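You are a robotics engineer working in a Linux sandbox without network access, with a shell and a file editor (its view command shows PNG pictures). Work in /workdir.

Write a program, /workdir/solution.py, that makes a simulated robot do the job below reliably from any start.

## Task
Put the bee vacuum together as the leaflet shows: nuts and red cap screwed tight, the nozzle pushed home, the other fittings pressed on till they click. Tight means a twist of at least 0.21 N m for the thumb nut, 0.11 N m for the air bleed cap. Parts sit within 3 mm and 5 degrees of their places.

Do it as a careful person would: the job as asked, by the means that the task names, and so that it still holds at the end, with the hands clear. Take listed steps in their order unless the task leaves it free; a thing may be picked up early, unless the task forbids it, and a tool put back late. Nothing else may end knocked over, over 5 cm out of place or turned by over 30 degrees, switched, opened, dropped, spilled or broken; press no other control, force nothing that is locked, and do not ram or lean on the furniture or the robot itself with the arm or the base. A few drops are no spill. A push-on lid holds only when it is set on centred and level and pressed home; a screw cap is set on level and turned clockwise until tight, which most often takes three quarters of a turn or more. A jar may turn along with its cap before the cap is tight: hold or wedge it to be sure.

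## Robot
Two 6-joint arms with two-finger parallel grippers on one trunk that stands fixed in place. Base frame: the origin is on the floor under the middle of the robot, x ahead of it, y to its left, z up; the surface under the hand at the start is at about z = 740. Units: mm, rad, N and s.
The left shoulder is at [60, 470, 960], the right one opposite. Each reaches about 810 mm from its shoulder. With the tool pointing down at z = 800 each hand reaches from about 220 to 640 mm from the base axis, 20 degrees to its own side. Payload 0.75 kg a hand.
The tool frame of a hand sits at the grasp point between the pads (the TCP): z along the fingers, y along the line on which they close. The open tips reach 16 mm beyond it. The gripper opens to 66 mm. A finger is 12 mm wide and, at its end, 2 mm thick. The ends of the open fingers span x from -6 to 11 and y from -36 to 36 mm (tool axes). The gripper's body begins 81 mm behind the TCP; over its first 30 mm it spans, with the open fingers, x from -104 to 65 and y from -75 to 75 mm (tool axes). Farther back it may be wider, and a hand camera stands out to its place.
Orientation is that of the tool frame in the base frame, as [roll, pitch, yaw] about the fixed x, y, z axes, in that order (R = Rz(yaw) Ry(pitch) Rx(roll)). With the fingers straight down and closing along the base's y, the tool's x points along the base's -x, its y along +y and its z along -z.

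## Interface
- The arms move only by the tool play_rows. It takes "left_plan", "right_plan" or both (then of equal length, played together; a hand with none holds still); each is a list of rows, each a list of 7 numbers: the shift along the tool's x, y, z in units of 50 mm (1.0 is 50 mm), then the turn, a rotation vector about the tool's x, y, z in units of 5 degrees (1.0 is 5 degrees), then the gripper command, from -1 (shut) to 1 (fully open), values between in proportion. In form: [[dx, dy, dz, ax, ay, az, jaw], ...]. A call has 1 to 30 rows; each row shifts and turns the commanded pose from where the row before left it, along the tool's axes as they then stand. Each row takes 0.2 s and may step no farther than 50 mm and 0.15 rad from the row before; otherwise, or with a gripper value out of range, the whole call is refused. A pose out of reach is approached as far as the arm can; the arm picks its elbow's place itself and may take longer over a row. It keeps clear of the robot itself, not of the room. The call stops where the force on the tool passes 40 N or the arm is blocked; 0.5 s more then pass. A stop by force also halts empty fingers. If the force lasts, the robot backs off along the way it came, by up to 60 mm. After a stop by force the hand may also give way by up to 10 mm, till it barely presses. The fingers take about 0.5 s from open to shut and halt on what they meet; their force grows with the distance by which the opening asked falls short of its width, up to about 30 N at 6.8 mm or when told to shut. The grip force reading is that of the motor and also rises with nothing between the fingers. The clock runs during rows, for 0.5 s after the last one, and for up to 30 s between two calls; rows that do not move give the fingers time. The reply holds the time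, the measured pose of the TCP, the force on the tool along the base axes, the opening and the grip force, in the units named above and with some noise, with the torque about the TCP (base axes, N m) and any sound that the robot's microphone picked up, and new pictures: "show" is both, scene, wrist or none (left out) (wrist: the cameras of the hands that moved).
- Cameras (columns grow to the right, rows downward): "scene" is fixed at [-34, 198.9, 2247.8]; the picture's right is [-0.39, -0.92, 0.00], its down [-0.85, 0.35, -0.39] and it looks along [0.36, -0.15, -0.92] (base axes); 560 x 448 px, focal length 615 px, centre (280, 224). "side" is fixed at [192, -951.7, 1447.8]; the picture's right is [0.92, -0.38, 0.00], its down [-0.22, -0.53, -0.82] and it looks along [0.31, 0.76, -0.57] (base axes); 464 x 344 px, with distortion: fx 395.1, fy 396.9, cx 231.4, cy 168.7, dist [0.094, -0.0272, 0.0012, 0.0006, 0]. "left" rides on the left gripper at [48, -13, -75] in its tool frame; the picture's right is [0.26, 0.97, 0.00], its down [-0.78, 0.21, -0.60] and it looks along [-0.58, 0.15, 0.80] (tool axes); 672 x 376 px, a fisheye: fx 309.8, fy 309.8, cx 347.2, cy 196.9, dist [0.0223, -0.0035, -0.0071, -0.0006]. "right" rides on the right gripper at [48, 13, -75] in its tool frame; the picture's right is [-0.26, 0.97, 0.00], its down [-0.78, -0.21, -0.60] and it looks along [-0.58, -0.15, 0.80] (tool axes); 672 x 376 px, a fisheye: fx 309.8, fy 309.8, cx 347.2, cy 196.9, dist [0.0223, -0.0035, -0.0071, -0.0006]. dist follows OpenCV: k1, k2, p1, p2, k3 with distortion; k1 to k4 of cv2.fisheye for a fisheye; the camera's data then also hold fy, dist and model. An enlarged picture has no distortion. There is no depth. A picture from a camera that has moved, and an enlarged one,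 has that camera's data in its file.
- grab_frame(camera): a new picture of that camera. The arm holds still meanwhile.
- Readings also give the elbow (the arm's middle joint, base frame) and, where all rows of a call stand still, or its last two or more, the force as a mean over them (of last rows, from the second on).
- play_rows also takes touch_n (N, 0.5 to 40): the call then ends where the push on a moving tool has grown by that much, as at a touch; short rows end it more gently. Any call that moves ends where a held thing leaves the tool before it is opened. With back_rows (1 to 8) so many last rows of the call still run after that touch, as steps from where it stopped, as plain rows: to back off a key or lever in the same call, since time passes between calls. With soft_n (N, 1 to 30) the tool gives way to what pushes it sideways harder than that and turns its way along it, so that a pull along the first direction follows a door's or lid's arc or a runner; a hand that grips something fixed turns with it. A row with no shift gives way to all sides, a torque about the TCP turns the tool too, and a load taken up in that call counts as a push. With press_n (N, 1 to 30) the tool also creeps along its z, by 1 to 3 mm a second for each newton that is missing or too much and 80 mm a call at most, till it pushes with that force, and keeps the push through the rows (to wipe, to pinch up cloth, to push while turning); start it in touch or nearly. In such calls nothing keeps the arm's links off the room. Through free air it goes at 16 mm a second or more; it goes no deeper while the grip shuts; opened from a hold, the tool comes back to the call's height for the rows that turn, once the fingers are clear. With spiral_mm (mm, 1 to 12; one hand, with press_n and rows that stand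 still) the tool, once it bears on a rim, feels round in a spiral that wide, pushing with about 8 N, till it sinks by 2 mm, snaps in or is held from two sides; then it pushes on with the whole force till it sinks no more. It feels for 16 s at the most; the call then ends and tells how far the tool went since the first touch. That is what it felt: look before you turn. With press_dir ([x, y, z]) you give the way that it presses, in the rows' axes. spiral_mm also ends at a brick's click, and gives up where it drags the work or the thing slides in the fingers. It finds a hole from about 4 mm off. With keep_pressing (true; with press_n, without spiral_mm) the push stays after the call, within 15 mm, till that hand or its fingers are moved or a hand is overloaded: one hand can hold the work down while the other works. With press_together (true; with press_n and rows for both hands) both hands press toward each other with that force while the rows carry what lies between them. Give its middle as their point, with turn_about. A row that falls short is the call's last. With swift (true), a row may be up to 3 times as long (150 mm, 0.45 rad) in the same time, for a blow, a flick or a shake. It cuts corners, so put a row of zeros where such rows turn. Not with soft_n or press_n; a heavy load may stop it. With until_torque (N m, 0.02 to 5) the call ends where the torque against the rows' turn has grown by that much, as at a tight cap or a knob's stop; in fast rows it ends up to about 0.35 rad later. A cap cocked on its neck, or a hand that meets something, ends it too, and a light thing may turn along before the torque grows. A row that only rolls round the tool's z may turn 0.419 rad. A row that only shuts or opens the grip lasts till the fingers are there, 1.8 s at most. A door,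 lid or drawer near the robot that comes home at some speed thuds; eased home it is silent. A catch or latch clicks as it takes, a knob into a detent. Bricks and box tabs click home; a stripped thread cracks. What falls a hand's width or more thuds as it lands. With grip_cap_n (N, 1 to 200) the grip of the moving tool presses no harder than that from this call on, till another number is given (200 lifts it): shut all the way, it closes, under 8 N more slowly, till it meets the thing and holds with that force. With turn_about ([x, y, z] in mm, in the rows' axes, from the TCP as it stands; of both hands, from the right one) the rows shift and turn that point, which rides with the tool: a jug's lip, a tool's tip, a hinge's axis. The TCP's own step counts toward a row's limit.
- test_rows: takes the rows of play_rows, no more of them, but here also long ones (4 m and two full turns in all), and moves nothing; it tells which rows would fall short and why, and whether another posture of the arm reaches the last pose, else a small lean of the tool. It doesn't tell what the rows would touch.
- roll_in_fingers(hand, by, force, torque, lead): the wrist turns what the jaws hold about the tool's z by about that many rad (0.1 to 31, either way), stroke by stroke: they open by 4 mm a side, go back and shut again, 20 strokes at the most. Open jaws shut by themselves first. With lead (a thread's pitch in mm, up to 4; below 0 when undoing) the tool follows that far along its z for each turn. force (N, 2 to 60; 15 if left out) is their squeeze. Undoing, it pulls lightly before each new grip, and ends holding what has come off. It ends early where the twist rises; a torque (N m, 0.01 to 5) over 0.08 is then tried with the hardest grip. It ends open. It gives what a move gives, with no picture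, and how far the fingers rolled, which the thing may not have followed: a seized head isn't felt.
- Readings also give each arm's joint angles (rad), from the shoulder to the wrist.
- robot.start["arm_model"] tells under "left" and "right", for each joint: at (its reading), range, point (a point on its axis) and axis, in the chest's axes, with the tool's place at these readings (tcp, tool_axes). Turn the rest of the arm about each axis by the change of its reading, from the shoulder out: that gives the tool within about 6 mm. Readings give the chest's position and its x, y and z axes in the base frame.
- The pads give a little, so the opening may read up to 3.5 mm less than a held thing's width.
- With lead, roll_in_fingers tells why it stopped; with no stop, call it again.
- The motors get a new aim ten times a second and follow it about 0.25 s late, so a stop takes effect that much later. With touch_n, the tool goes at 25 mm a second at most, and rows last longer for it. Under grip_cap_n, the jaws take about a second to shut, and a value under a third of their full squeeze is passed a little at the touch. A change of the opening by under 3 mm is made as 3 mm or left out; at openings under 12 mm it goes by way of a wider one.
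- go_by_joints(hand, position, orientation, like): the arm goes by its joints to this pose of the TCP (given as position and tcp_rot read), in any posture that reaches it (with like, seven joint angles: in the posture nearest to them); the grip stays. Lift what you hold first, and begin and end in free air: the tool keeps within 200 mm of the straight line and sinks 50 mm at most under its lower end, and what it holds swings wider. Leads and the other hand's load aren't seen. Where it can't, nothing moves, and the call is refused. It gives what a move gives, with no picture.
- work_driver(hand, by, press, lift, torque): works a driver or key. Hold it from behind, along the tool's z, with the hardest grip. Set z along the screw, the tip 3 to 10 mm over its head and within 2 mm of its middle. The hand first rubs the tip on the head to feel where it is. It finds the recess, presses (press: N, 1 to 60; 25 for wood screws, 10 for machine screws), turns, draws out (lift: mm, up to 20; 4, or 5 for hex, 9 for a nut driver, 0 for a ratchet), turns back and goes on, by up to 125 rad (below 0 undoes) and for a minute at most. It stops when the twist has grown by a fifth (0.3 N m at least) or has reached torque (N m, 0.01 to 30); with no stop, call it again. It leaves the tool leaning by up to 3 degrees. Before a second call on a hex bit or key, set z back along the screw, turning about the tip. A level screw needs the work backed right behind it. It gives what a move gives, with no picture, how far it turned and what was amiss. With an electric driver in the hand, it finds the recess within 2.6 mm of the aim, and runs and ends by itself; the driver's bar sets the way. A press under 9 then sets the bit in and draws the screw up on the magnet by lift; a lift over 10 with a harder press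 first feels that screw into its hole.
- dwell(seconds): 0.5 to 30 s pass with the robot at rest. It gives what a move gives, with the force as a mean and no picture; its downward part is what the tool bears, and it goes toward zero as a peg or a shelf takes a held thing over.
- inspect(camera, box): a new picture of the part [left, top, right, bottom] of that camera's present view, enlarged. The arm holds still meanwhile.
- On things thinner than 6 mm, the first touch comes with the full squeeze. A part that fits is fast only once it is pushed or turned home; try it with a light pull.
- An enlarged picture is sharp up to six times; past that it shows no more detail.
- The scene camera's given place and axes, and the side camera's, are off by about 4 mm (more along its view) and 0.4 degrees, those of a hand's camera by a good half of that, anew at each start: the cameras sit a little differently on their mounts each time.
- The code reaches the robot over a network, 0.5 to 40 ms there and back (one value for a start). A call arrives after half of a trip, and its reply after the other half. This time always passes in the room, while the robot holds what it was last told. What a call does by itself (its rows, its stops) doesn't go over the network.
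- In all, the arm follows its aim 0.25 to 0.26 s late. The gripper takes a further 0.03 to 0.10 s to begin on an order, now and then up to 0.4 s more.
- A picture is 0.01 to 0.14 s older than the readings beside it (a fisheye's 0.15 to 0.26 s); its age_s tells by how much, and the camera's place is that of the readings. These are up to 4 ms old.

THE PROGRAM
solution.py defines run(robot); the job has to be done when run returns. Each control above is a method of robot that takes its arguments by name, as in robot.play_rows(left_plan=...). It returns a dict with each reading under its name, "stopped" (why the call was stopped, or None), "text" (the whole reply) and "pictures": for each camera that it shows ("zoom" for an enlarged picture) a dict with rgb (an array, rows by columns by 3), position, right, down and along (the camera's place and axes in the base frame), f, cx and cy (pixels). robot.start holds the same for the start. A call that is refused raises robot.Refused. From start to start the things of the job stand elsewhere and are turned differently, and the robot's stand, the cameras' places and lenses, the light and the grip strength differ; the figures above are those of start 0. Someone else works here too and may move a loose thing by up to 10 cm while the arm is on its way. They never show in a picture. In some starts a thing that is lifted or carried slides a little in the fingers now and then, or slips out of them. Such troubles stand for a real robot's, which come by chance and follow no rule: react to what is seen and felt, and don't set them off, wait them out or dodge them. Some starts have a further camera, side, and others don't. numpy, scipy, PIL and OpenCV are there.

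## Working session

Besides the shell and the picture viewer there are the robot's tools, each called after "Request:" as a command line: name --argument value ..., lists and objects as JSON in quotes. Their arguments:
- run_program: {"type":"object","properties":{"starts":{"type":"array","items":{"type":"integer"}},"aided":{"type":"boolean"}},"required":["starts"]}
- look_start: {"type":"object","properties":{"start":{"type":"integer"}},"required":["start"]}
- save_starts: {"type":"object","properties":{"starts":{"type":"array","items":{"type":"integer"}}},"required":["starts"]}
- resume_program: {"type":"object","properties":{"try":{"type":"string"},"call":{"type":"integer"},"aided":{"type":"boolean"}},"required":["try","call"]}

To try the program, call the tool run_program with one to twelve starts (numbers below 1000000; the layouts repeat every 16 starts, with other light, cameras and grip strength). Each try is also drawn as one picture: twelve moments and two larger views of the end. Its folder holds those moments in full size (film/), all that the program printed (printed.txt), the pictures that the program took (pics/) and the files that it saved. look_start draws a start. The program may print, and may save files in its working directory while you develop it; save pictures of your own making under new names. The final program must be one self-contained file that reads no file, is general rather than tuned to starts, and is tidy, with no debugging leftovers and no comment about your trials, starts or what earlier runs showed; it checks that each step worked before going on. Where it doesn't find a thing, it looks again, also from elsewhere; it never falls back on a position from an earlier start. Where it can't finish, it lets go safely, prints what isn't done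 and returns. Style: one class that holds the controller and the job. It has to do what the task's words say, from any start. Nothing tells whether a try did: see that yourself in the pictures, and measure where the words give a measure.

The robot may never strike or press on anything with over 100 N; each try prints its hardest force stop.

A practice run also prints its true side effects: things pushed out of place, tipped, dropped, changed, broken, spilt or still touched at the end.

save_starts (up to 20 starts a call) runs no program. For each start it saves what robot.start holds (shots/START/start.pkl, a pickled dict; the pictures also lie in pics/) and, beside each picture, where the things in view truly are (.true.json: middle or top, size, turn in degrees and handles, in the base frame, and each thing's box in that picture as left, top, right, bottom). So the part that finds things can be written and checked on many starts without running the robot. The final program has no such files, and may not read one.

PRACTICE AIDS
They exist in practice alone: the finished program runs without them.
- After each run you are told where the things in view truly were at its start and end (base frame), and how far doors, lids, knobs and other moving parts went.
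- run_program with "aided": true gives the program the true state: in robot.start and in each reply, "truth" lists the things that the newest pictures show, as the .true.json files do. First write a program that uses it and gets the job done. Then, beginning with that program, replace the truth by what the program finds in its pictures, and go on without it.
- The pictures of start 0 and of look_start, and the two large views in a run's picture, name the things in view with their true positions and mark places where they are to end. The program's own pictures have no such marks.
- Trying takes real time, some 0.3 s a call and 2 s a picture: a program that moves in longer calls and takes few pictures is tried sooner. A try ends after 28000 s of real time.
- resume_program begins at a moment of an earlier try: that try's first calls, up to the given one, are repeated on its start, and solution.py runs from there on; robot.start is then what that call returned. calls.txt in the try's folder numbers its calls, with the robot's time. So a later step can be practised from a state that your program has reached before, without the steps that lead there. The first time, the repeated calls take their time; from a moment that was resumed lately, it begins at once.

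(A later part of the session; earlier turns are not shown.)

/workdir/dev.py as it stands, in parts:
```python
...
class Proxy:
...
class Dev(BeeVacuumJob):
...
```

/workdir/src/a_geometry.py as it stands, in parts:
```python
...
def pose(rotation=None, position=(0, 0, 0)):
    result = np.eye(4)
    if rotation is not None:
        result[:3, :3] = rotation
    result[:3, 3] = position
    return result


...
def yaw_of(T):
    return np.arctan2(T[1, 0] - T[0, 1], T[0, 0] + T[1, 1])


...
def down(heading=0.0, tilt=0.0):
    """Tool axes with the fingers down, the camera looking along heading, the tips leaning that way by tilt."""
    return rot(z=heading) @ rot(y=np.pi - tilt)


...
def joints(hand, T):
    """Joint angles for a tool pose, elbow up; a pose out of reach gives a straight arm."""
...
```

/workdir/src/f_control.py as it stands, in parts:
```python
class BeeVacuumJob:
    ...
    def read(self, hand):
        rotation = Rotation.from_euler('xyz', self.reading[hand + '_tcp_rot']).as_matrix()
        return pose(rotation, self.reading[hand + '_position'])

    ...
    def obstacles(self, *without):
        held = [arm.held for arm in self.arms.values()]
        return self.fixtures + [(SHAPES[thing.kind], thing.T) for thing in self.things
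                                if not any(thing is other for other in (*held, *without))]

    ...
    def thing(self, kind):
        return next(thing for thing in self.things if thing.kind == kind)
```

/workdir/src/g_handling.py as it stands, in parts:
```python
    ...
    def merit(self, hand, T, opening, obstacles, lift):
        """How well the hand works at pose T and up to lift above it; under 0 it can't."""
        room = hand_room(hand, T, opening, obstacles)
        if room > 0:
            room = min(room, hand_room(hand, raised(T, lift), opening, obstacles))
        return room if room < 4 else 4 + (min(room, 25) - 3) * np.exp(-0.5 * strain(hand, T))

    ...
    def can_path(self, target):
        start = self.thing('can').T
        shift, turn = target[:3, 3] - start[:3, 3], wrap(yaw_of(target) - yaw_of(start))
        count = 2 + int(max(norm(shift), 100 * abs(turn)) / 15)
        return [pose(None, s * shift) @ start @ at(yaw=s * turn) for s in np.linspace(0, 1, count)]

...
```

```bash
cd /workdir; cat src/f_control.py
```

```text
class BeeVacuumJob:
    """The controller of both arms and the steps of the leaflet."""

    def __init__(self, robot):
        self.robot = robot
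        self.reading = robot.start
        self.things = []
        self.fixtures = []
        self.scene_shift = np.zeros(3)
        self.arms = {}
        for hand in HANDS:
            mount = inv(self.read(hand)) @ camera_pose(robot.start['pictures'][hand])
            self.arms[hand] = Record(offset=np.zeros(6), bias=np.zeros(6), lag=np.zeros(6), aim=self.read(hand),
                                     goal=joints(hand, self.read(hand)), opening=66.0, held=None, grasp=None,
                                     given_mount=mount, mount=mount)

    # ------------------------------------------------------------ moving

    def read(self, hand):
        rotation = Rotation.from_euler('xyz', self.reading[hand + '_tcp_rot']).as_matrix()
        return pose(rotation, self.reading[hand + '_position'])

    def angles(self, hand):
        return joints(hand, self.read(hand)) + self.arms[hand].offset

    def tool(self, hand):
        return forward(hand, self.angles(hand))

    def force(self, hand):
        return np.array(self.reading.get(hand + '_mean force', self.reading[hand + '_ft_force']), float)

    def width(self, hand):
        return self.reading[hand + '_width']

    def forget_aim(self, hand):
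        """After a stop or a built-in skill the robot aims at the pose that it has."""
        arm = self.arms[hand]
        arm.aim, arm.goal = self.read(hand), joints(hand, self.read(hand))
        arm.lag, arm.bias = np.array([0, 1.0, 1.0, 0, 0, 0]), np.zeros(6)

    def follow(self, hand, path, push=None, **options):
        """Runs through true joint angles, a row each, aiming ahead by the joints' sag and play and by what a push takes."""
        arm, aims, last = self.arms[hand], [], self.arms[hand].aim
        for q in path:
            goal = np.clip(q - arm.offset, JOINT_LOW, JOINT_HIGH)
            middle, half = play(hand, goal)
            extra = np.zeros(6) if push is None else GIVE * (levers(hand, q) @ push)
            arm.lag = np.clip(arm.lag + (6 * (goal - arm.goal) + 2 * extra) / half, -1, 1)
            arm.goal = goal
            aim = forward(hand, np.clip(goal + middle + half * arm.lag + arm.bias + extra, JOINT_LOW - 0.003, JOINT_HIGH))
            way = gap(last, aim)
            count = int(max(norm(way[:3]) / 45, norm(way[3:]) / 0.14)) + 1
            aims += [between(last, aim, k / count) for k in range(1, count + 1)]
            last = aim
        for first in range(0, len(aims), 30):
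            rows = []
            for aim in aims[first:first + 30]:
                way, arm.aim = gap(arm.aim, aim), aim
                rows.append([*(way[:3] / 50), *(way[3:] / (5 * DEG)), arm.opening / 33 - 1])
            self.reading = self.robot.play_rows(**{hand + '_plan': np.array(rows).tolist()}, **options)
            if self.reading['stopped']:
                self.forget_aim(hand)
                raise RuntimeError(f"the {hand} arm was stopped: {self.reading['stopped']}")

    def goal(self, hand):
        return forward(hand, self.arms[hand].goal + self.arms[hand].offset)

    def straight(self, hand, A, B, pace):
        way = gap(A, B)
        return [joints(hand, between(A, B, share)) for share in eased(max(norm(way[:3]), 250 * norm(way[3:])), pace)]

    def glide(self, hand, T, pace=25):
        """Moves the tool along a straight line, by pace mm a row."""
        path = self.straight(hand, self.goal(hand), T, pace)
        self.follow(hand, path + path[-1:] * 3)

    def settle(self, hand, T, within=0.6, point=(3, 0, 10), height=1.2):
        """Corrects the aim in free air until a point of the tool is where pose T has it; returns what is left.

        The wrist joints stick and slip, so the last millimetres are left to the waist, the elbow and the shoulder."""
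        arm = self.arms[hand]
        for attempt in range(10):
            q, tool = self.angles(hand), self.tool(hand)
            miss, askew = apply(T, point) - apply(tool, point), norm(gap(tool, T)[3:])
            slack = 1 + 0.08 * attempt
            if norm(miss[:2]) < within * slack and abs(miss[2]) < height * slack and askew < 1.2 * DEG:
                break
            change = joints(hand, T) - q
            if norm(miss) < 4 and askew < 0.9 * DEG:
                used = [0, 1, 2] if abs(miss[2]) > 0.8 * height else [0, 2]
                weights = np.array([1, 1, 0.15])
                change = np.zeros(6)
                change[used] = np.linalg.lstsq((levers(hand, q)[used] * weights).T, miss * weights, rcond=None)[0]
                change[abs(change) < 0.04 * DEG] = 0
            self.follow(hand, [arm.goal + arm.offset + change])
        wanted = joints(hand, T) - arm.offset
        arm.bias, arm.goal = np.clip(arm.bias + arm.goal - wanted, -2.5 * DEG, 2.5 * DEG), wanted
        return norm((apply(T, point) - apply(self.tool(hand), point))[:2])

    def press(self, hand, T, force, direction=(0, 0, -1), beyond=4.0):
        """Goes along a line towards pose T and on until it pushes with this force. Returns how far it is short of T."""
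        direction, push = np.array(direction, float), 0.0
        rest = -self.force(hand) @ direction
        depth = (self.tool(hand)[:3, 3] - T[:3, 3]) @ direction
        for _ in range(40):
            lead = 2.0 if push else max(2.0, -0.4 * depth)
            self.follow(hand, [joints(hand, pose(None, direction * (depth + lead)) @ T)] * 2, direction * push)
            before, depth = depth, (self.tool(hand)[:3, 3] - T[:3, 3]) @ direction
            felt = -self.force(hand) @ direction - rest
            self.trace(hand, T, depth, push, felt)
            if depth > beyond or (depth - before < 0.7 and (felt > force or push > 1.5 * force)):
                break
            if depth - before < 0.7:
                push += np.clip(0.8 * (force - felt), 2, 8)
        self.follow(hand, [joints(hand, pose(None, direction * depth) @ T)] * 2)
        return -depth

    def trace(self, *details):
        pass

    def grip(self, hand, opening, **options):
        """Opens or shuts the fingers; the arm keeps its aim."""
        self.arms[hand].opening = opening
        self.reading = self.robot.play_rows(**{hand + '_plan': [[0.0] * 6 + [opening / 33 - 1]] * 3}, **options)

    def obstacles(self, *without):
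        held = [arm.held for arm in self.arms.values()]
        return self.fixtures + [(SHAPES[thing.kind], thing.T) for thing in self.things
                                if not any(thing is other for other in (*held, *without))]

    def path_room(self, hand, path):
        arm, obstacles = self.arms[hand], self.obstacles()
        points = np.r_[HAND_BODY, [p for back in (0, 25, 50) for p in finger_corners(arm.opening, back)]]
        if arm.held:
            points = np.r_[points, apply(inv(arm.grasp), SHAPES[arm.held.kind].points[::3])]
        swept = np.vstack([apply(forward(hand, np.clip(q, JOINT_LOW, JOINT_HIGH)), points) for q in path])
        return min(clearance(swept, obstacles).min(), swept[:, 2].min() - TABLE + 5)

    def travel(self, hand, T):
        """Goes up as far as is needed, across by the joints, and down to T."""
        start, routes = self.goal(hand), []
        for height in np.arange(max(start[2, 3], T[2, 3]), 1200, 20) if min(start[2, 3], T[2, 3]) < 1180 else [1200]:
            over_start, over_end = raised(start, height - start[2, 3]), raised(T, height - T[2, 3])
            a, b = (np.clip(joints(hand, P), JOINT_LOW, JOINT_HIGH) for P in (over_start, over_end))
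            length = max(1.2 * norm(over_end[:3, 3] - over_start[:3, 3]), 300 * abs(b - a).max())
            room = self.path_room(hand, [a + s * (b - a) for s in np.linspace(0, 1, 3 + int(length / 20))])
            routes.append((min(room, 22), -height, over_start, over_end, [a + s * (b - a) for s in eased(length, 42)]))
            if room > 22:
                break
        _, _, over_start, over_end, across = max(routes, key=lambda route: route[:2])
        path = self.straight(hand, start, over_start, 35) + across + self.straight(hand, over_end, T, 35)
        self.follow(hand, path + path[-1:] * 3)

    def park(self, hand):
        """Takes the arm out of the other one's way and out of the scene camera's view of the table."""
        T = pose(down(1.2 * SIDE[hand]), (170, 740 * SIDE[hand], 1080))
        if norm(self.tool(hand)[:3, 3] - T[:3, 3]) > 40:
            self.travel(hand, T)

    def take_turn(self, hand):
        """Moves the other arm aside unless it is there already."""
        other = OTHER[hand]
        if self.tool(other)[1, 3] * SIDE[other] < 400:
            self.travel(other, pose(down(), (330, 480 * SIDE[other], 1020)))

    # ------------------------------------------------------------ looking

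    def hand_picture(self, hand, box):
        picture = self.robot.inspect(camera=hand, box=[int(v) for v in box])['pictures']['zoom']
        arm = self.arms[hand]
        read = joints(hand, camera_pose(picture) @ inv(arm.given_mount))
        view = make_view(picture, forward(hand, read + arm.offset) @ arm.mount)
        view.read, view.tool = read, forward(hand, read + arm.offset)
        view.fingers = (finger_model(self.width(hand)), view.tool)
        return view

    def look(self, hand, points, margin=10):
        """An enlarged picture from the hand of the region that holds these points."""
        lens = self.robot.start['pictures'][hand]
        local = apply(inv(self.tool(hand) @ self.arms[hand].mount), points)
        aside = np.hypot(local[:, 0], local[:, 1]) + 1e-9
        uv = lens['f'] * np.minimum(np.arctan2(aside, local[:, 2]), 0.85)[:, None] * local[:, :2] / aside[:, None]
        uv += (lens['cx'], lens['cy'])
        pad = lens['f'] * margin / np.linalg.norm(local, axis=1).mean()
        middle, half = (uv.max(0) + uv.min(0)) / 2, np.maximum((uv.max(0) - uv.min(0)) / 2 + pad, 50)
        size = np.array(lens['rgb'].shape[1::-1])
        low, high = np.clip(middle - half, (110, 0), size - (170, 60)), np.clip(middle + half, (170, 60), size - (90, 0))
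        return self.hand_picture(hand, [*low, *high])

    def blockers(self, view, thing):
        """What may stand between the hand's camera and a thing."""
        result = [view.fingers]
        for other in self.things:
            if other is not thing and norm(other.T[:3, 3] - thing.T[:3, 3]) < 260:
                result.append((SHAPES[other.kind], other.T))
        return result

    def find_in(self, view, thing, within, yaw=0.0, doubt=(20, 20, 1, 0.006, 0.006, 0.2), heights=(0,)):
        """Finds a thing within so many mm of where it is thought to be."""
        shape, blockers, T = SHAPES[thing.kind], self.blockers(view, thing), thing.T
        scale = norm(view.camera[:3, 3] - apply(T, (shape.low + shape.high) / 2)) / view.f
        pitch = max(4 * scale, within / 16)
        yaws = span(yaw, 1.5 * pitch / norm(shape.high[:2]))
        candidates = pose(None, T[:3, 3]) @ shifts(span(within, pitch), span(within, pitch), heights, yaws) @ pose(T[:3, :3])
        T, _ = search(view, shape, T, candidates, blockers, blur=int(np.clip(pitch / scale, 3, 9)) | 1)
        return fit(view, shape, T, doubt, blockers, reaches=(max(8, 1.5 * pitch / scale), 8, 5, 3, 2.5))

    def points_of(self, thing):
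        return apply(thing.T, SHAPES[thing.kind].points)

    def look_at(self, hand, thing, within=12, yaw=None):
        """Looks at a thing that stands still and notes its pose. Tells whether it was seen."""
        yaw = (0.0 if PARTS[thing.kind].round else within / 100) if yaw is None else yaw
        found = self.find_in(self.look(hand, self.points_of(thing), within + 4), thing, within, yaw)
        if found.share < GOOD_SHARE or found.count < 25:
            return False
        self.move_thing(thing, at(*(found.T[:2, 3] - thing.T[:2, 3])) @ self.turned_to(thing.T, found.T))
        return True

    def turned_to(self, T, like):
        """Pose T, turned about the vertical so that it comes nearest to the pose like."""
        return pose(rot(z=yaw_of(pose(like[:3, :3] @ T[:3, :3].T))) @ T[:3, :3], T[:3, 3])

    def move_thing(self, thing, T):
        """Notes a new pose; what is built into the can goes along with it."""
        change = T @ inv(thing.T)
        for other in self.things:
            if other is thing or (other.built and thing.built):
                other.T = change @ other.T

    # ------------------------------------------------------------ calibration

    def find_mount(self, hand):
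        """Learns from the open fingertips where the hand's camera truly sits."""
        arm = self.arms[hand]
        view = self.hand_picture(hand, [187, 36, 507, 356])
        shape, moves = view.fingers[0], span(9, 1)
        T, _ = search(view, shape, view.tool, view.tool @ shifts(moves, moves, moves), blur=3)
        found = fit(view, shape, T, (5, 5, 5, 0.004, 0.004, 0.004), prior=view.tool)
        if found.share < GOOD_SHARE:
            return False
        arm.mount = inv(found.T) @ view.camera
        return True

    def viewpoint(self, hand, thing, turn, tilt, distance):
        """A pose from which the hand sees the whole thing, as near to the wished one as the arm can take."""
        target = apply(thing.T, (0, 0, SHAPES[thing.kind].high[2] * 0.7))
        azimuth = np.arctan2(*(target - shoulder(hand))[1::-1])
        for attempt in range(8):
            R = down(azimuth + turn * 0.85 ** attempt, tilt + 0.1 * attempt)
            T = pose(R, target - R @ (48 - 0.35 * distance, 0, 0.94 * distance - 75))
            if T[2, 3] > TABLE + 90 and hand_room(hand, T, 66, self.obstacles()) > 35:
                return T
            distance += 12
        return None

    def calibrate(self):
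        """Finds each joint's reading error from pictures of the large parts, taken in various postures."""
        marks = [self.thing(kind) for kind in ('can', 'plate', 'ring')]
        first, sightings = [mark.T for mark in marks], []
        for hand in HANDS:
            self.take_turn(hand)
            near = min(marks[1:], key=lambda mark: norm(mark.T[:3, 3] - shoulder(hand)))
            mounted, seen = False, 0
            for mark, turn, tilt in ((near, 0, 0), (near, 1.2, 0.15), (near, -1.2, 0.15), (marks[0], 0, 0.3),
                                     (marks[0], 0.7, 0.5), (marks[0], -0.7, 0.5), (near, 0.3, 0.6)):
                T = self.viewpoint(hand, mark, turn, tilt, 250)
                if T is None:
                    continue
                self.travel(hand, T)
                mounted = mounted or self.find_mount(hand)
                within = (60, 35, 25)[min(seen, 2)]
                view = self.look(hand, self.points_of(mark), within)
                found = self.find_in(view, mark, within, 0 if mark.kind == 'ring' else 0.1,
                                     (30, 30, 30, 0.15, 0.15, 0.15), span(within / 2, 12))
                found = fit(view, SHAPES[mark.kind], found.T, (30, 30, 30, 0.15, 0.15, 0.15), [view.fingers])
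                if mounted and found.share > GOOD_SHARE:
                    seen += 1
                    sightings.append(Record(hand=hand, read=view.read, seen=inv(view.camera) @ found.T,
                                            mark=[m.kind for m in marks].index(mark.kind), information=found.information))
                    self.solve_offsets(marks, first, sightings)
            if seen < 3:
                raise RuntimeError(f"the {hand} hand's camera could not be calibrated")
        self.scene_shift = np.mean([mark.T[:3, 3] - T[:3, 3] for mark, T in zip(marks, first)], axis=0)
        for thing in self.things:
            if not any(thing is mark for mark in marks):
                thing.T = pose(None, self.scene_shift) @ thing.T
        self.fixtures = [(shape, pose(None, self.scene_shift) @ T) for shape, T in self.fixtures]

    def solve_offsets(self, marks, first, sightings):
        usual = np.tile([2, 0.4, 0.6, 4, 1.5, 3], 2) * DEG
        floor = np.diag(np.array([0.4, 0.4, 0.6, 0.003, 0.003, 0.003]) ** 2)
        weights = [np.linalg.cholesky(np.linalg.inv(np.linalg.inv(s.information + 1e-3 * np.eye(6)) + floor)).T
                   for s in sightings]

        def misfit(x):
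            result = [x[:12] / usual, x[12:] / np.tile([10, 10, 0.05], len(marks))]
            for s, weight in zip(sightings, weights):
                offset = x[:12].reshape(2, 6)[HANDS.index(s.hand)]
                dx, dy, yaw = x[12:].reshape(-1, 3)[s.mark]
                seen = forward(s.hand, s.read + offset) @ self.arms[s.hand].mount @ s.seen
                place = at(dx, dy) @ first[s.mark] @ at(yaw=yaw)
                result.append(weight @ gap(seen, self.turned_to(place, seen) if marks[s.mark].kind == 'ring' else place))
            return np.concatenate(result)

        x = least_squares(misfit, np.zeros(12 + 3 * len(marks)), x_scale='jac').x
        solution = least_squares(misfit, x, loss='cauchy', f_scale=2.5, x_scale='jac')
        for hand, offset in zip(HANDS, solution.x[:12].reshape(2, 6)):
            self.arms[hand].offset = offset
        for mark, T, (dx, dy, yaw) in zip(marks, first, solution.x[12:].reshape(-1, 3)):
            mark.T = at(dx, dy) @ T @ at(yaw=yaw)
        return solution.fun

    def thing(self, kind):
        return next(thing for thing in self.things if thing.kind == kind)
```

```bash
cd /workdir; cat src/g_handling.py dev.py solution.py
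```

```text
    # ------------------------------------------------------------ planning grasps

    def grasps(self, thing, tilt):
        """Tool poses, in the thing's axes, that take it with the fingers leaning by tilt."""
        spec = PARTS[thing.kind]
        height = spec.pinch - 6 + 6 * np.cos(tilt) + 5.5 * np.sin(tilt)
        headings = [0] if spec.round else np.arange(0, 180, 90) if thing.kind == 'battery' else np.arange(0, 360, 15)
        return [pose(down(heading * DEG, tilt), (0, side * spec.wall, height)) @ inv(PINCH)
                for heading in headings for side in ((1, -1) if spec.wall else (1,))]

    def alike(self, thing, T):
        """The poses in which the thing looks and fits as at pose T."""
        turns = np.arange(0, 360, 15) if PARTS[thing.kind].round else (0, 180) if thing.kind == 'battery' else (0,)
        return [T @ at(yaw=turn * DEG) for turn in turns]

    def merit(self, hand, T, opening, obstacles, lift):
        """How well the hand works at pose T and up to lift above it; under 0 it can't."""
        room = hand_room(hand, T, opening, obstacles)
        if room > 0:
            room = min(room, hand_room(hand, raised(T, lift), opening, obstacles))
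        return room if room < 4 else 4 + (min(room, 25) - 3) * np.exp(-0.5 * strain(hand, T))

    def plan(self, thing, places, lift, hands=HANDS, tilts=(0, 12, 24, 34, 44), least=7):
        """The hand, grasp and poses by which the thing best gets to one of the places, or None."""
        spec, obstacles, plans = PARTS[thing.kind], self.obstacles(thing), []
        for tilt in tilts:
            for hand in hands:
                for grasp in self.grasps(thing, tilt * DEG):
                    take, start = max(((self.merit(hand, T @ grasp, self.opening_for(thing, grasp), obstacles, 25), T)
                                       for T in self.alike(thing, thing.T)), key=lambda option: option[0])
                    if take < least:
                        continue
                    put, end = max(((self.merit(hand, T @ grasp, self.width_for(thing, grasp) + 7, obstacles, lift), T)
                                    for place in places for T in self.alike(thing, place)), key=lambda option: option[0])
                    if put >= least:
                        plans.append(Record(hand=hand, grasp=grasp, start=start, end=end, tilt=tilt,
                                            merit=min(take, put) + 0.2 * (take + put) - 0.3 * tilt))
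        return max(plans, key=lambda plan: plan.merit, default=None)

    def width_for(self, thing, grasp):
        return 46 if thing.kind == 'battery' and abs(grasp[1, 1]) > 0.7 else PARTS[thing.kind].width

    def opening_for(self, thing, grasp):
        return min(66, self.width_for(thing, grasp) + 22)

    # ------------------------------------------------------------ taking and placing

    def approach(self, hand, thing, grasp, opening, clear):
        """Brings the open fingers round a thing, looking twice on the way; clear is how far back they are free of it."""
        self.take_turn(hand)
        self.arms[hand].opening = opening
        self.travel(hand, thing.T @ grasp @ at(z=-clear - 45))
        if not self.look_at(hand, thing, 25):
            raise RuntimeError(f'the {thing.kind} is not where it was seen')
        self.glide(hand, thing.T @ grasp @ at(z=-clear))
        if not self.look_at(hand, thing, 6):
            raise RuntimeError(f'the {thing.kind} is not where it was seen')
        self.settle(hand, thing.T @ grasp @ at(z=-clear), 1.5, height=2.5)
        self.glide(hand, thing.T @ grasp, 12)
        self.settle(hand, thing.T @ grasp, 0.9, height=0.9)

    def take(self, hand, thing, grasp):
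        arm, width = self.arms[hand], self.width_for(thing, grasp)
        clear = (SHAPES[thing.kind].high[2] - grasp[2, 3] + 16 + 8) / -grasp[2, 2]
        self.approach(hand, thing, grasp, self.opening_for(thing, grasp), min(clear, 60))
        self.grip(hand, 0)
        if not width - 6 < self.width(hand) < width + 3:
            raise RuntimeError(f'the fingers shut to {self.width(hand)} mm on the {thing.kind}')
        arm.held, arm.grasp = thing, inv(thing.T) @ self.tool(hand)
        arm.grasp = pose(None, (grasp[:3, 3] - arm.grasp[:3, 3]) @ grasp[:3, 1] * grasp[:3, 1]) @ arm.grasp
        self.glide(hand, raised(self.goal(hand), 25), 10)
        self.check_hold(hand)

    def check_hold(self, hand, view=None):
        """Sees how the held thing sits in the fingers."""
        arm = self.arms[hand]
        thing, shape = arm.held, SHAPES[arm.held.kind]
        thing.T = self.tool(hand) @ inv(arm.grasp)
        view = view or self.look(hand, self.points_of(thing), 6)
        T = view.tool @ inv(arm.grasp)
        pinch = view.tool @ PINCH
        slides = [pinch @ step((x, 0, z, 0, swing, 0)) @ inv(pinch) @ T for x in span(5, 1) for z in span(5, 1)
                  for swing in span(12, 2) * DEG]
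        T, _ = search(view, shape, T, np.array(slides), [view.fingers])
        found = fit(view, shape, T, (2, 2, 2, 0.05, 0.05, 0.05), [view.fingers])
        if found.share < GOOD_SHARE:
            raise RuntimeError(f'the {thing.kind} is not seen in the fingers')
        arm.grasp, thing.T = inv(found.T) @ view.tool, found.T

    def let_go(self, hand, opening=None, rise=40):
        arm = self.arms[hand]
        if arm.held:
            arm.held.T = self.tool(hand) @ inv(arm.grasp)
        arm.held = None
        self.grip(hand, min(66, self.width(hand) + 14) if opening is None else opening)
        self.glide(hand, self.goal(hand) @ at(z=-rise), 14)

    def carry_to(self, hand, end, entry):
        """Brings the held part to just over its seat on the can; entry: from how far above it may touch. Returns the tool's pose there."""
        arm, can = self.arms[hand], self.thing('can')
        seat = inv(can.T) @ end
        self.travel(hand, raised(end @ arm.grasp, entry + 22))
        for above in (entry + 8, entry + 2):
            self.check_hold(hand)
            self.look_at_can(hand)
            self.glide(hand, raised(can.T @ seat @ arm.grasp, above), 8)
        self.settle(hand, raised(can.T @ seat @ arm.grasp, above), 0.5, apply(inv(arm.grasp), (0, 0, 0)))
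        return can.T @ seat @ arm.grasp

    def look_at_can(self, hand):
        plate = self.thing('plate')
        return self.look_at(hand, plate if plate.built else self.thing('can'), 5)

    # ------------------------------------------------------------ moving the can

    def can_path(self, target):
        start = self.thing('can').T
        shift, turn = target[:3, 3] - start[:3, 3], wrap(yaw_of(target) - yaw_of(start))
        count = 2 + int(max(norm(shift), 100 * abs(turn)) / 15)
        return [pose(None, s * shift) @ start @ at(yaw=s * turn) for s in np.linspace(0, 1, count)]

    def move_can(self, target):
        """Slides the can over the table by its lugs, in as many pulls as it takes."""
        can = self.thing('can')
        for _ in range(6):
            way = gap(can.T, target)
            if norm(way[:3]) < 10 and abs(way[5]) < 8 * DEG:
                return
            path, options = self.can_path(target), []
            obstacles = self.obstacles(*[thing for thing in self.things if thing.built])
            for hand in HANDS:
                for lug in LUGS:
                    for heading, tilt in ((0, 0), (180, 0), (180, 25), (180, 50)):
                        grasp = lug @ pose(down(heading * DEG, tilt * DEG), (3, 0, 110)) @ inv(PINCH)
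                        merits, last = [], joints(hand, can.T @ grasp)
                        for T in path:
                            merit, q = self.merit(hand, T @ grasp, 46, obstacles, 40), joints(hand, T @ grasp)
                            if merit < 6 or abs(q - last).max() > 1:
                                break
                            merits.append(merit)
                            last = q
                        if len(merits) > 1:
                            options.append((len(merits) + min(merits) / 30 - tilt / 200, len(merits), hand, grasp))
            if not options:
                break
            _, count, hand, grasp = max(options, key=lambda option: option[0])
            end = path[count - 1]
            self.approach(hand, can, grasp, 46, 42)
            self.grip(hand, 0)
            grasp = inv(can.T) @ self.goal(hand)
            poses = self.can_path(end)
            self.follow(hand, [joints(hand, between(A, B, s) @ grasp) for A, B in zip(poses, poses[1:]) for s in (0.5, 1)])
            self.move_thing(can, upright(self.tool(hand) @ inv(grasp), TABLE))
            self.let_go(hand, 46, 90)
            if not self.look_at(hand, can, 30, 0.3):
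                raise RuntimeError('the can is not where it was put')
        raise RuntimeError('the can could not be brought to its place')
"""development wrapper: logging, overlays, checkpoints"""
import glob,pickle,time,os,sys,traceback,json
SRC=''.join(open(f).read() for f in sorted(glob.glob('/workdir/src/*.py')))
exec(compile(SRC,'/workdir/job.py','exec'))
np.set_printoptions(precision=2,suppress=True,linewidth=200)
NAMES={'vacuum can':'can','mesh catch cage':'cage','seal ring':'ring','vacuum top plate':'plate','fan filter':'filter','suction nozzle':'nozzle','catch cage top':'cage top','thumb nut':'nut','air bleed cap':'cap','fan motor':'motor','exhaust muffler':'muffler','battery pack':'battery','inlet elbow':'elbow'}
CENTRE={'can':(0,13.5,68),'plate':(0,13.5,13.2),'cage':(0,0,50),'cage top':(0,0,11),'ring':(0,0,4),'nut':(0,0,8),'cap':(0,0,8),'filter':(0,0,9),'motor':(0,0,37.5),'battery':(0,0,25),'muffler':(0,0,13),'nozzle':(0,0,45),'elbow':(0,-28.5,34.5)}
def true_pose(t):
    k=NAMES[t['name']];R=rot(z=t['yaw']*DEG)
    if k=='elbow': R=R@(rot(x=t['tilt']*DEG) if t['tilt']<50 else rot(y=t['tilt']*DEG))
    if k=='nozzle': R=rot(y=-np.pi/2)
    return pose(R,t['centre'])@pose(None,-np.array(CENTRE[k]))
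class Proxy:
    def __init__(s,robot): s.r=robot;s.n=0;s.start=robot.start;s.Refused=robot.Refused;s.truth={};s.note(robot.start)
    def note(s,r):
        if r.get('truth'):
            seen={}
            for t in r['truth']:
                if t['name'] in NAMES: seen.setdefault(NAMES[t['name']],[]).append(t)
            s.truth.update(seen);s.fresh=seen
    def __getattr__(s,name):
        f=getattr(s.r,name)
        def g(**k):
            r=f(**k);s.n+=1;s.note(r)
            extra=[l for l in r['text'].split('\n') if not l.startswith(('clock','left_','right_','chest','left joints','right joints','truth','picture','saved')) and l.strip()] if name not in('inspect','grab_frame') else []
            if extra: print(f'  [{s.n} {name}]',' | '.join(extra)[:400])
            return r
        return g
_fit=fit;FITS=[]
def fit(view,shape,T,doubt,blockers=(),*a,**k):
    r=_fit(view,shape,T,doubt,blockers,*a,**k);name=next((n for n,s in SHAPES.items() if s is shape),'other')
    if not hasattr(view,'over'): view.over=view.rgb.copy();view.id=len(FITS);FITS.append(0);view.txt=[];view.fits={}
    view.fits[name]=(shape,r,blockers);im=view.rgb.copy()
    for i,(n,(sh,rr,bl)) in enumerate(view.fits.items()):
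        P,u,nn=visible_edges(view,sh,rr.T,bl)
        if len(u):
            d,w=nearest_edges(view,u,nn,3)
            for p,dd,ww in zip(u,d,w): cv2.circle(im,(int(p[0]*16),int(p[1]*16)),22,(0,255,0) if abs(dd)<1.5 and ww>0 else (255,0,255),-1,cv2.LINE_AA,4)
        cv2.putText(im,'%s %.2f %d'%(n,rr.share,rr.count),(4,40+18*i),0,.6,(255,255,0),2)
    os.makedirs('ov',exist_ok=True);cv2.imwrite('ov/%03d.jpg'%view.id,im[...,::-1]);r.id=view.id
    if VERBOSE: print('    fit ov%03d %s share %.2f n %d moved'%(view.id,name,r.share,r.count),gap(T,r.T)*[1,1,1,1/DEG,1/DEG,1/DEG])
    return r
VERBOSE=0
class Dev(BeeVacuumJob):
    base=0
    def truth_survey(s):
        rng=np.random.default_rng(0);sh=np.r_[rng.normal(0,6,2),0]
        s.robot.grab_frame(camera='scene')
        for k,ts in s.robot.truth.items():
            for t in ts:
                T=pose(None,sh+np.r_[rng.normal(0,2,2),0])@true_pose(t)
                if k not in('elbow','nozzle'): T=upright(T,TABLE)
                s.things.append(Record(kind=k,T=T,built=k=='can'))
    def compare(s,*kinds,fresh=False):
        if fresh: s.robot.grab_frame(camera='scene')
        for th in s.things:
            if (kinds and th.kind not in kinds) or th.kind not in s.robot.truth: continue
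            c=apply(th.T,CENTRE[th.kind]);t=min(s.robot.truth[th.kind],key=lambda t:norm(c-t['centre']))
            print('   truth',th.kind,t['centre'],'yaw',t['yaw'],'tilt',t['tilt'],'mine-true',c-t['centre'],'' if PARTS[th.kind].round else 'dyaw %.1f'%(wrap(yaw_of(th.T)-t['yaw']*DEG)/DEG))
    def trace(s,h,T,depth,push,felt):
        if VERBOSE: print('     press depth %.1f push %.0f felt %.1f F'%(depth,push,felt),s.force(h),'side',(s.tool(h)[:2,3]-T[:2,3]),'w',s.width(h))
    def settle(s,h,T,*a,**k):
        n=s.robot.n;r=super().settle(h,T,*a,**k)
        if VERBOSE: print('    settle',s.robot.n-n,'left %.2f'%r)
        return r
    def plan(s,*a,**k):
        t=time.time();p=super().plan(*a,**k)
        print('  plan',a[0].kind,p and (p.hand,p.tilt,round(p.merit,1),p.end[:2,3]),'%.1fs'%(time.time()-t));return p
    def snap(s,tag,P=None,r=130,cams=('side','scene')):
        P=s.thing('can').T[:3,3]+[0,0,130] if P is None else P
        for cam in cams:
            c=s.robot.start['pictures'].get(cam)
            if c is None: continue
            d=P-c['position'];z=d@c['along'];u=c['cx']+c['f']*(d@c['right'])/z;v=c['cy']+c['f']*(d@c['down'])/z;k=c['f']*r/z;H,W=c['rgb'].shape[:2]
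            p=s.robot.inspect(camera=cam,box=[int(max(0,u-k)),int(max(0,v-k)),int(min(W,u+k)),int(min(H,v+k))])['pictures']['zoom'];os.makedirs('ov',exist_ok=True);cv2.imwrite(f'ov/s_{tag}_{cam}.jpg',p['rgb'][...,::-1])
    def save(s,tag):
        n=s.base+s.robot.n;print(f'== checkpoint {tag}: call {n}, clock {s.reading["clock"]}')
        d={k:v for k,v in s.__dict__.items() if k not in('robot','reading')};d['reading']={k:v for k,v in s.reading.items() if k not in('pictures','truth')}
        pickle.dump((d,n,{k:v for k,v in s.robot.start.items() if k in('pictures','arm_model')},s.robot.truth),open(f'ck_{tag}.pkl','wb'))
    @classmethod
    def load(cls,robot,path):
        d,n,start,truth=pickle.load(open(path,'rb'));s=cls.__new__(cls);s.__dict__.update(d);s.base=n;s.robot=robot
        robot.start={**robot.start,**start};robot.truth={**truth,**robot.truth};return s
exec(open('/workdir/dev.py').read())
def run(robot):
    global VERBOSE
    s=Dev.load(Proxy(robot),'/workdir/runs/009_start4/ck_cal.pkl');VERBOSE=1
    can=s.thing('can');s.move_can(at(370,-50,TABLE,-150*DEG));s.compare('can',fresh=True);s.save('moved')
    for kind,entry in(('cage',118),('cage top',10)):
        th=s.thing(kind);p=s.plan(th,[can.T@PARTS[kind].seat],entry+22);th.T=p.start
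        s.take(p.hand,th,p.grasp);print('width',s.width(p.hand),'grasp',gap(p.grasp,s.arms[p.hand].grasp))
        T=s.carry_to(p.hand,p.end,entry);s.snap(kind+'1')
        if entry>50: s.glide(p.hand,raised(T,15),12)
        print('short',s.press(p.hand,T,6 if kind=='cage' else 20,beyond=8));s.snap(kind+'2')
        s.let_go(p.hand,s.width(p.hand)+8,60);th.built=True;s.compare(kind,'can',fresh=True);s.save(kind)
```

```bash
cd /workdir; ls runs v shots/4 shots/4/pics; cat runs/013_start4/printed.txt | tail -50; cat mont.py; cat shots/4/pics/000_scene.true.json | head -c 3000
```

```text
runs:
002_start0
003_start0
004_start0
004_start10
004_start13
005_start0
005_start12
005_start20
005_start7
006_start13
006_start6
006_start7
007_start0
008_start0
009_start4
010_start4
011_start4
012_start0
013_start4

shots/4:
pics
start.pkl

shots/4/pics:
000_left.json
000_left.png
000_left.true.json
000_right.json
000_right.png
000_right.true.json
000_scene.json
000_scene.png
000_scene.true.json
000_side.json
000_side.png
000_side.true.json

v:
a.png
b.png
lay.png
    fit ov000 can share 0.81 n 141 moved [-0.43  0.73 -0.09  0.1   0.    0.08]
    fit ov001 can share 0.75 n 97 moved [ 0.54  1.14  0.23  0.07  0.04 -0.97]
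    settle 1 left 0.92
    settle 2 left 0.76
    fit ov002 can share 0.78 n 147 moved [ 0.54 -0.37 -0.17  0.05  0.04  0.3 ]
    fit ov003 can share 0.78 n 138 moved [ 0.06  0.2  -0.21  0.06 -0.   -0.04]
    fit ov004 can share 0.77 n 101 moved [ 0.05 -0.07  0.15  0.1   0.11  0.02]
    settle 0 left 1.19
    settle 1 left 0.39
    fit ov005 can share 0.76 n 142 moved [ 0.29  0.31 -0.24  0.06  0.05 -0.5 ]
    fit ov006 can share 0.79 n 144 moved [ 0.08  0.22 -0.05  0.08  0.01  0.  ]
    fit ov007 can share 0.77 n 98 moved [ 0.07 -0.23  0.02  0.12  0.08  0.04]
    settle 0 left 0.80
    settle 0 left 0.81
    fit ov008 can share 0.78 n 146 moved [-0.77  0.4  -0.15  0.07  0.04  0.57]
    fit ov009 can share 0.76 n 139 moved [ 0.28  0.26 -0.19  0.07 -0.01 -0.03]
    fit ov010 can share 0.77 n 100 moved [-0.04 -0.1  -0.07  0.11  0.09  0.  ]
    settle 0 left 0.54
    settle 5 left 0.56
    fit ov011 can share 0.75 n 144 moved [-0.34  0.54 -0.11  0.06  0.04  0.46]
    fit ov012 can share 0.76 n 132 moved [-0.06  0.01 -0.22  0.06 -0.    0.01]
    fit ov013 can share 0.80 n 101 moved [ 0.14 -0.26  0.09  0.11  0.11 -0.05]
    settle 0 left 1.16
    settle 6 left 1.18
    fit ov014 can share 0.78 n 146 moved [-0.56  1.   -0.21  0.07  0.05  0.3 ]
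    fit ov015 can share 0.76 n 136 moved [ 0.11  0.   -0.21  0.08  0.03 -0.03]
    fit ov016 can share 0.78 n 100 moved [ 0.33 -0.21  0.27  0.13  0.07  0.04]
    settle 0 left 0.73
    settle 0 left 0.38
    fit ov017 can share 0.75 n 140 moved [-1.19  0.55 -0.22  0.06  0.04  0.44]
Traceback (most recent call last):
  File "solution.py", line 5, in run
    can=s.thing('can');s.move_can(at(370,-50,TABLE,-150*DEG));s.compare('can',fresh=True);s.save('moved')
                       ~~~~~~~~~~^^^^^^^^^^^^^^^^^^^^^^^^^^^^
  File "/workdir/job.py", line 1023, in move_can
RuntimeError: the can could not be brought to its place
import sys, cv2, numpy as np
out=sys.argv[1]; cols=int(sys.argv[2]); sc=float(sys.argv[3]); fs=sys.argv[4:]
ims=[cv2.imread(f) for f in fs]
ims=[cv2.resize(i,None,fx=sc,fy=sc,interpolation=cv2.INTER_CUBIC if sc>1 else cv2.INTER_AREA) for i in ims]
H=max(i.shape[0] for i in ims); W=max(i.shape[1] for i in ims)
rows=(len(ims)+cols-1)//cols
M=np.zeros((rows*H,cols*W,3),np.uint8)
for k,i in enumerate(ims):
    cv2.putText(i,'/'.join(fs[k].split('/')[-3:]).replace('/pics','').replace('.png',''),(3,12),0,0.42,(0,255,255),1)
    M[k//cols*H:k//cols*H+i.shape[0],k%cols*W:k%cols*W+i.shape[1]]=i
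cv2.imwrite(out,M)
{"time_s": 0.0, "things": [{"name": "vacuum can", "centre": [392.0, -127.0, 808.0], "size": [212.0, 192.0, 136.0], "yaw": -173.0, "tilt": 0, "foot_top_z": [740.0, 876.0], "box": [224, 184, 303, 266]}, {"name": "mesh catch cage", "centre": [659.0, 71.0, 790.0], "size": [100.0, 100.0, 100.0], "yaw": -175.0, "tilt": 0, "foot_top_z": [740.0, 840.0], "box": [181, 107, 222, 157]}, {"name": "seal ring", "centre": [392.0, 157.0, 744.0], "size": [167.0, 167.0, 8.0], "yaw": -83.0, "tilt": 0, "foot_top_z": [740.0, 748.0], "box": [125, 208, 189, 258]}, {"name": "vacuum top plate", "centre": [388.0, -362.0, 753.0], "size": [207.0, 193.0, 26.0], "yaw": -87.0, "tilt": 0, "foot_top_z": [740.0, 766.0], "box": [314, 213, 395, 284]}, {"name": "fan filter", "centre": [411.0, 303.0, 749.0], "size": [39.0, 39.0, 18.0], "yaw": 109.0, "tilt": 0, "foot_top_z": [740.0, 758.0]}, {"name": "suction nozzle", "centre": [450.0, -534.0, 765.0], "size": [34.0, 34.0, 90.0], "yaw": -90.0, "tilt": 90, "foot_top_z": [747.0, 783.0], "box": [416, 210, 430, 246]}, {"name": "catch cage top", "centre": [570.0, 236.0, 751.0], "size": [100.0, 100.0, 22.0], "yaw": -72.0, "tilt": 0, "foot_top_z": [740.0, 762.0], "box": [121, 147, 158, 179]}, {"name": "thumb nut", "centre": [527.0, 50.0, 748.0], "size": [28.0, 27.0, 16.0], "yaw": 92.0, "tilt": 0, "foot_top_z": [740.0, 756.0], "box": [200, 178, 210, 189]}, {"name": "thumb nut", "centre": [456.0, 396.0, 748.0], "size": [28.0, 27.0, 16.0], "yaw": -51.0, "tilt": 0, "foot_top_z": [740.0, 756.0], "box": [67, 190, 79, 202]}, {"name": "thumb nut", "centre": [268.0, 64.0, 748.0], "size": [28.0, 27.0, 16.0], "yaw": -101.0, "tilt": 0, "foot_top_z": [740.0, 756.0], "box": [179, 269, 190, 281]}, {"name": "air bleed cap", "centre": [554.0, 350.0, 748.0], "size":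 [29.0, 29.0, 16.0], "yaw": -16.0, "tilt": 0, "foot_top_z": [740.0, 756.0], "box": [91, 159, 104, 171]}, {"name": "fan motor", "centre": [684.0, -578.0, 777.0], "size": [54.0, 54.0, 75.0], "yaw": 127.0, "tilt": 0, "foot_top_z": [740.0, 815.0], "box": [428, 135, 454, 163]}, {"name": "exhaust muffler", "centre": [356.0, -574.0, 753.0], "size": [45.0, 45.0, 26.0], "yaw": -10.0, "tilt": 0, "foot_top_z": [740.0, 766.0], "box": [431, 257, 447, 276]}, {"name": "battery pack", "centre": [583.0, -134.0, 765.0], "size": [30.0, 46.0, 50.0], "yaw": -6.0, "tilt": 0, "foot_top_z": [740.0, 790.0], "box": [265, 159, 284, 179]}, {"name": "inlet elbow", "centre": [524.0, -667.0, 761.0], "size": [37.0, 94.0, 69.0], "yaw": 33.0, "tilt": 37, "foot_top_z": [706.0, 817.0], "box": [454, 196, 493, 222]}]}
```

View /workdir/v/lay.png

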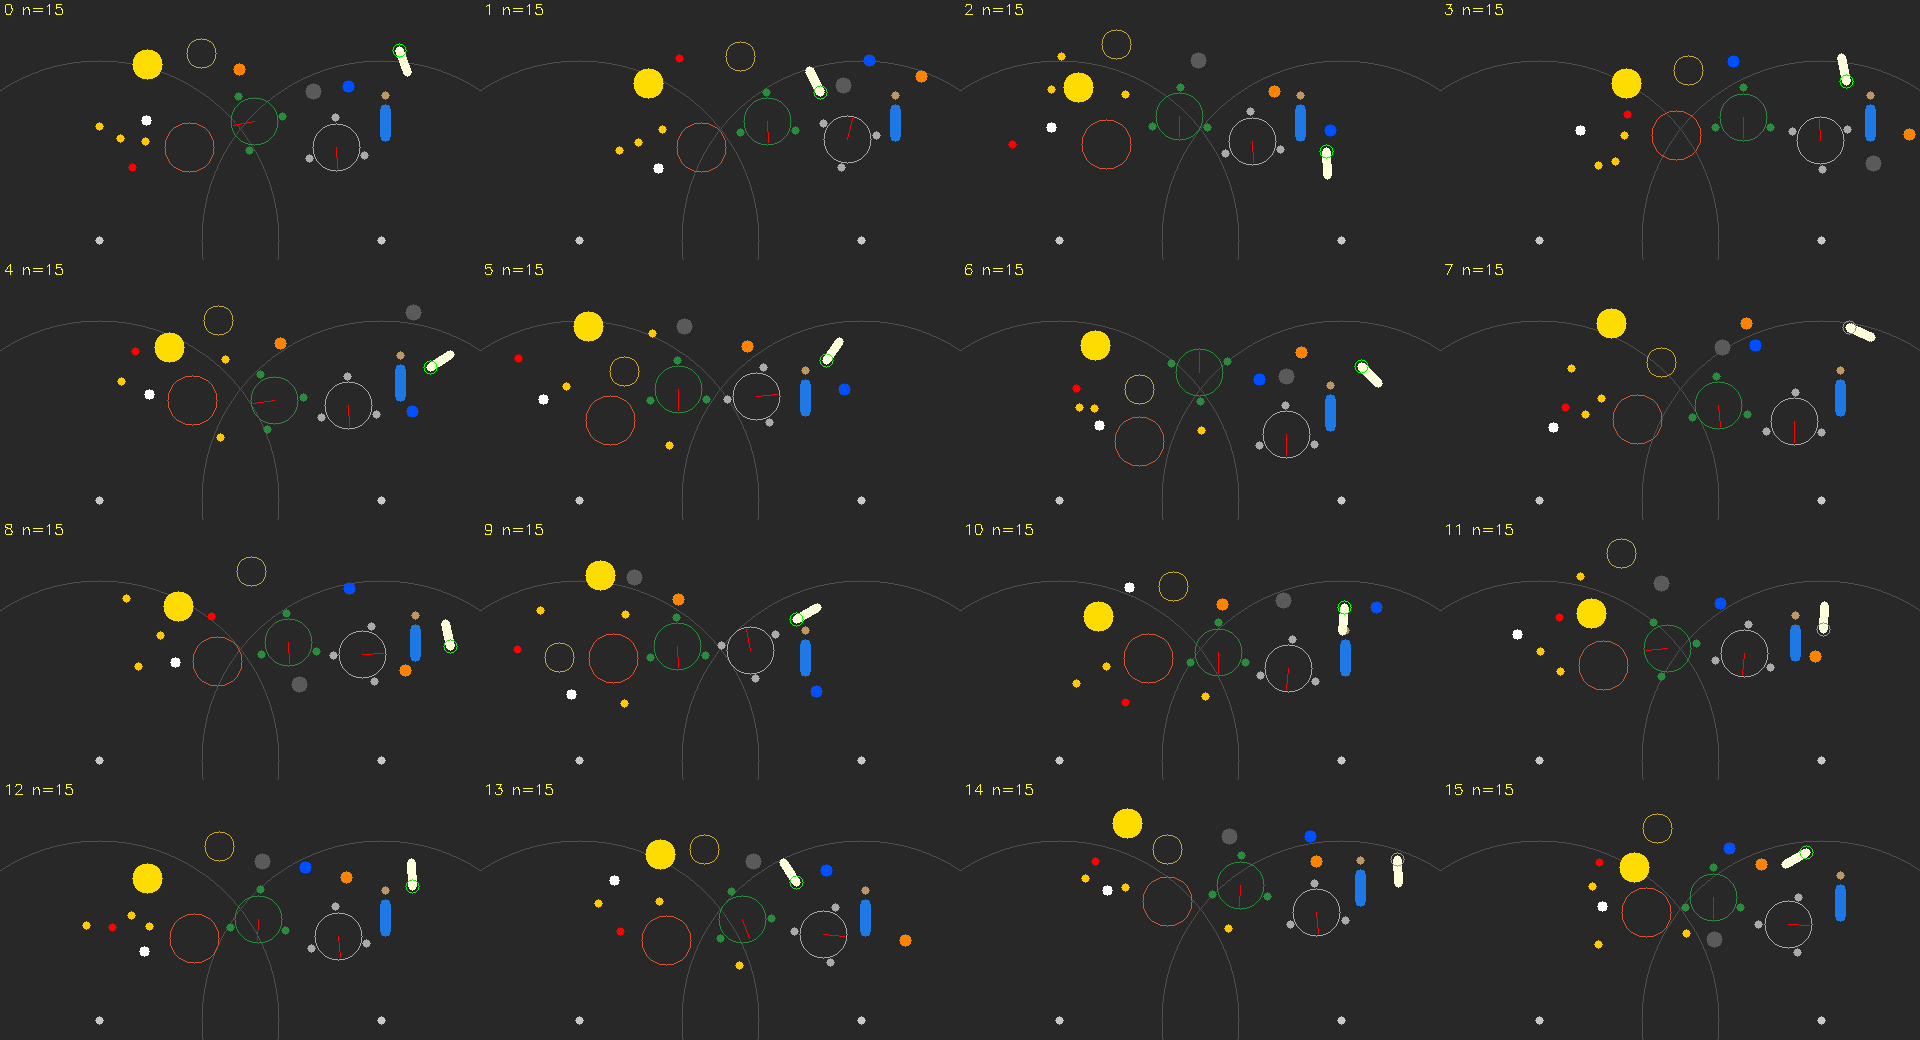

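View /workdir/start0/pics/000_scene.png

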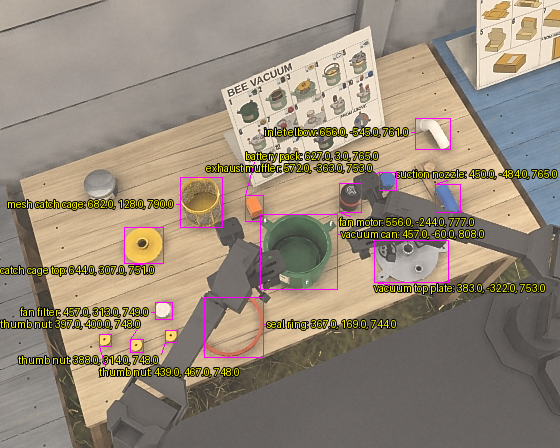

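```bash
cd /workdir; cat > off.py <<'EOF'
exec(open('/workdir/dev.py').read())
class FakeRobot:
    class Refused(Exception): pass
    start={}
def load(p): return Dev.load(Proxy(FakeRobot()),p)
EOF
cat > t1.py <<'EOF'
exec(open('/workdir/off.py').read())
s=load('runs/009_start4/ck_cal.pkl')
can=s.thing('can');print(can.T[:3,3],yaw_of(can.T)/DEG)
target=at(370,-50,TABLE,-150*DEG)
path=s.can_path(target);obstacles=s.obstacles(can)
for hand in HANDS:
  for i,lug in enumerate(LUGS):
    for heading,tilt in ((0,0),(180,0),(180,25),(180,50)):
        grasp = lug @ pose(down(heading * DEG, tilt * DEG), (3, 0, 110)) @ inv(PINCH)
        print(hand,i,heading,tilt,np.array([s.merit(hand,T@grasp,46,obstacles,40) for T in path]), joints(hand,can.T@grasp))
EOF
python3 t1.py; cat runs/013_start4/calls.txt | tail -30 | cut -c1-200
```

```text
[ 392.71 -109.56  740.  ] -173.00637586648594
left 0 0 0 [-100. -100. -100. -100. -100. -100.] [-1.1   1.25  0.2  -0.    1.7   0.35]
left 0 180 0 [-100. -100. -100. -100. -100. -100.] [-1.1   1.24  0.2   0.    1.7  -2.79]
left 0 180 25 [-100. -100. -100. -100. -100. -100.] [-1.14  1.28  0.2   0.15  2.08 -2.78]
left 0 180 50 [-100. -100. -100. -100. -100. -100.] [-1.16  1.35  0.2   0.34  2.42 -2.69]
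left 1 0 0 [-100.   -100.   -100.   -100.   -100.     17.85] [-0.9   1.23  0.2   0.    1.72 -1.37]
left 1 180 0 [-100.   -100.   -100.   -100.   -100.     18.77] [-0.91  1.23  0.2  -0.    1.72  1.77]
left 1 180 25 [-100.   -100.   -100.   -100.   -100.     15.75] [-0.78  1.26  0.2  -0.43  1.81  1.81]
left 1 180 50 [-100.   -100.   -100.   -100.   -100.     12.97] [-0.69  1.34  0.2  -0.84  1.91  1.82]
left 2 0 0 [-100.   -100.   -100.     15.13   16.98   18.15] [-1.18  1.21  0.2  -0.    1.73  2.19]
left 2 180 0 [-100.   -100.   -100.   -100.     18.41   19.63] [-1.17  1.21  0.2   0.    1.73 -0.94]
left 2 180 25 [17.2  16.83 16.51 16.23 15.99 15.78] [-1.3   0.86  0.94  0.42  1.15 -1.21]
left 2 180 50 [12.61 12.66 12.72 12.78 12.84 12.9 ] [-1.42  0.82  1.22  1.01  1.   -1.73]
right 0 0 0 [17.05 17.25 17.45 17.66 17.87 18.08] [ 0.64  0.4   1.7  -0.    1.04  2.09]
right 0 180 0 [20.96 20.7  20.45 20.2  19.96 19.72] [ 0.65  0.41  1.69  0.    1.04 -1.04]
right 0 180 25 [15.17 15.15 15.14 15.13 15.13 15.14] [ 0.46  0.34  1.88  0.56  0.85 -1.59]
right 0 180 50 [11.14 11.37 11.58 11.79 11.99 12.18] [ 0.27  0.42  1.98  1.14  0.98 -2.22]
right 1 0 0 [-100. -100. -100. -100. -100. -100.] [ 0.76  1.04  0.53 -0.    1.57  0.29]
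right 1 180 0 [  13.66 -100.   -100.   -100.   -100.   -100.  ] [ 0.77  0.99  0.63  0.    1.52 -2.85]
right 1 180 25 [-100. -100. -100. -100. -100. -100.] [ 0.73  1.25  0.2   0.13  2.11 -2.84]
right 1 180 50 [-100. -100. -100. -100. -100. -100.] [ 0.7   1.34  0.2   0.28  2.45 -2.77]
right 2 0 0 [17.73 17.51 17.29 17.07 16.85 16.62] [ 1.03  0.45  1.62  0.    1.07 -1.89]
right 2 180 0 [20.13 20.39 20.66 20.94 21.23 21.53] [ 1.02  0.46  1.61 -0.    1.07  1.24]
right 2 180 25 [14.97 15.07 15.19 15.33 15.5  15.7 ] [ 1.21  0.43  1.72 -0.52  0.99  1.73]
right 2 180 50 [11.73 11.59 11.44 11.27 11.1  10.91] [ 1.38  0.53  1.77 -0.99  1.15  2.19]
81 168.4 s play_rows
82 169.7 s play_rows
83 173.0 s play_rows
84 173.0 s inspect
85 175.7 s play_rows
86 175.7 s inspect
87 178.2 s play_rows
88 178.2 s inspect
89 180.8 s play_rows
90 181.5 s play_rows
91 182.2 s play_rows
92 182.9 s play_rows
93 183.7 s play_rows
94 184.4 s play_rows
95 185.1 s play_rows
96 186.4 s play_rows
97 187.7 s play_rows
98 189.0 s play_rows
99 192.3 s play_rows
100 192.3 s inspect
101 195.0 s play_rows
102 195.0 s inspect
103 197.5 s play_rows
104 197.5 s inspect
105 200.1 s play_rows
106 201.4 s play_rows
107 202.7 s play_rows
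108 204.1 s play_rows
109 207.4 s play_rows
110 207.4 s inspect
```

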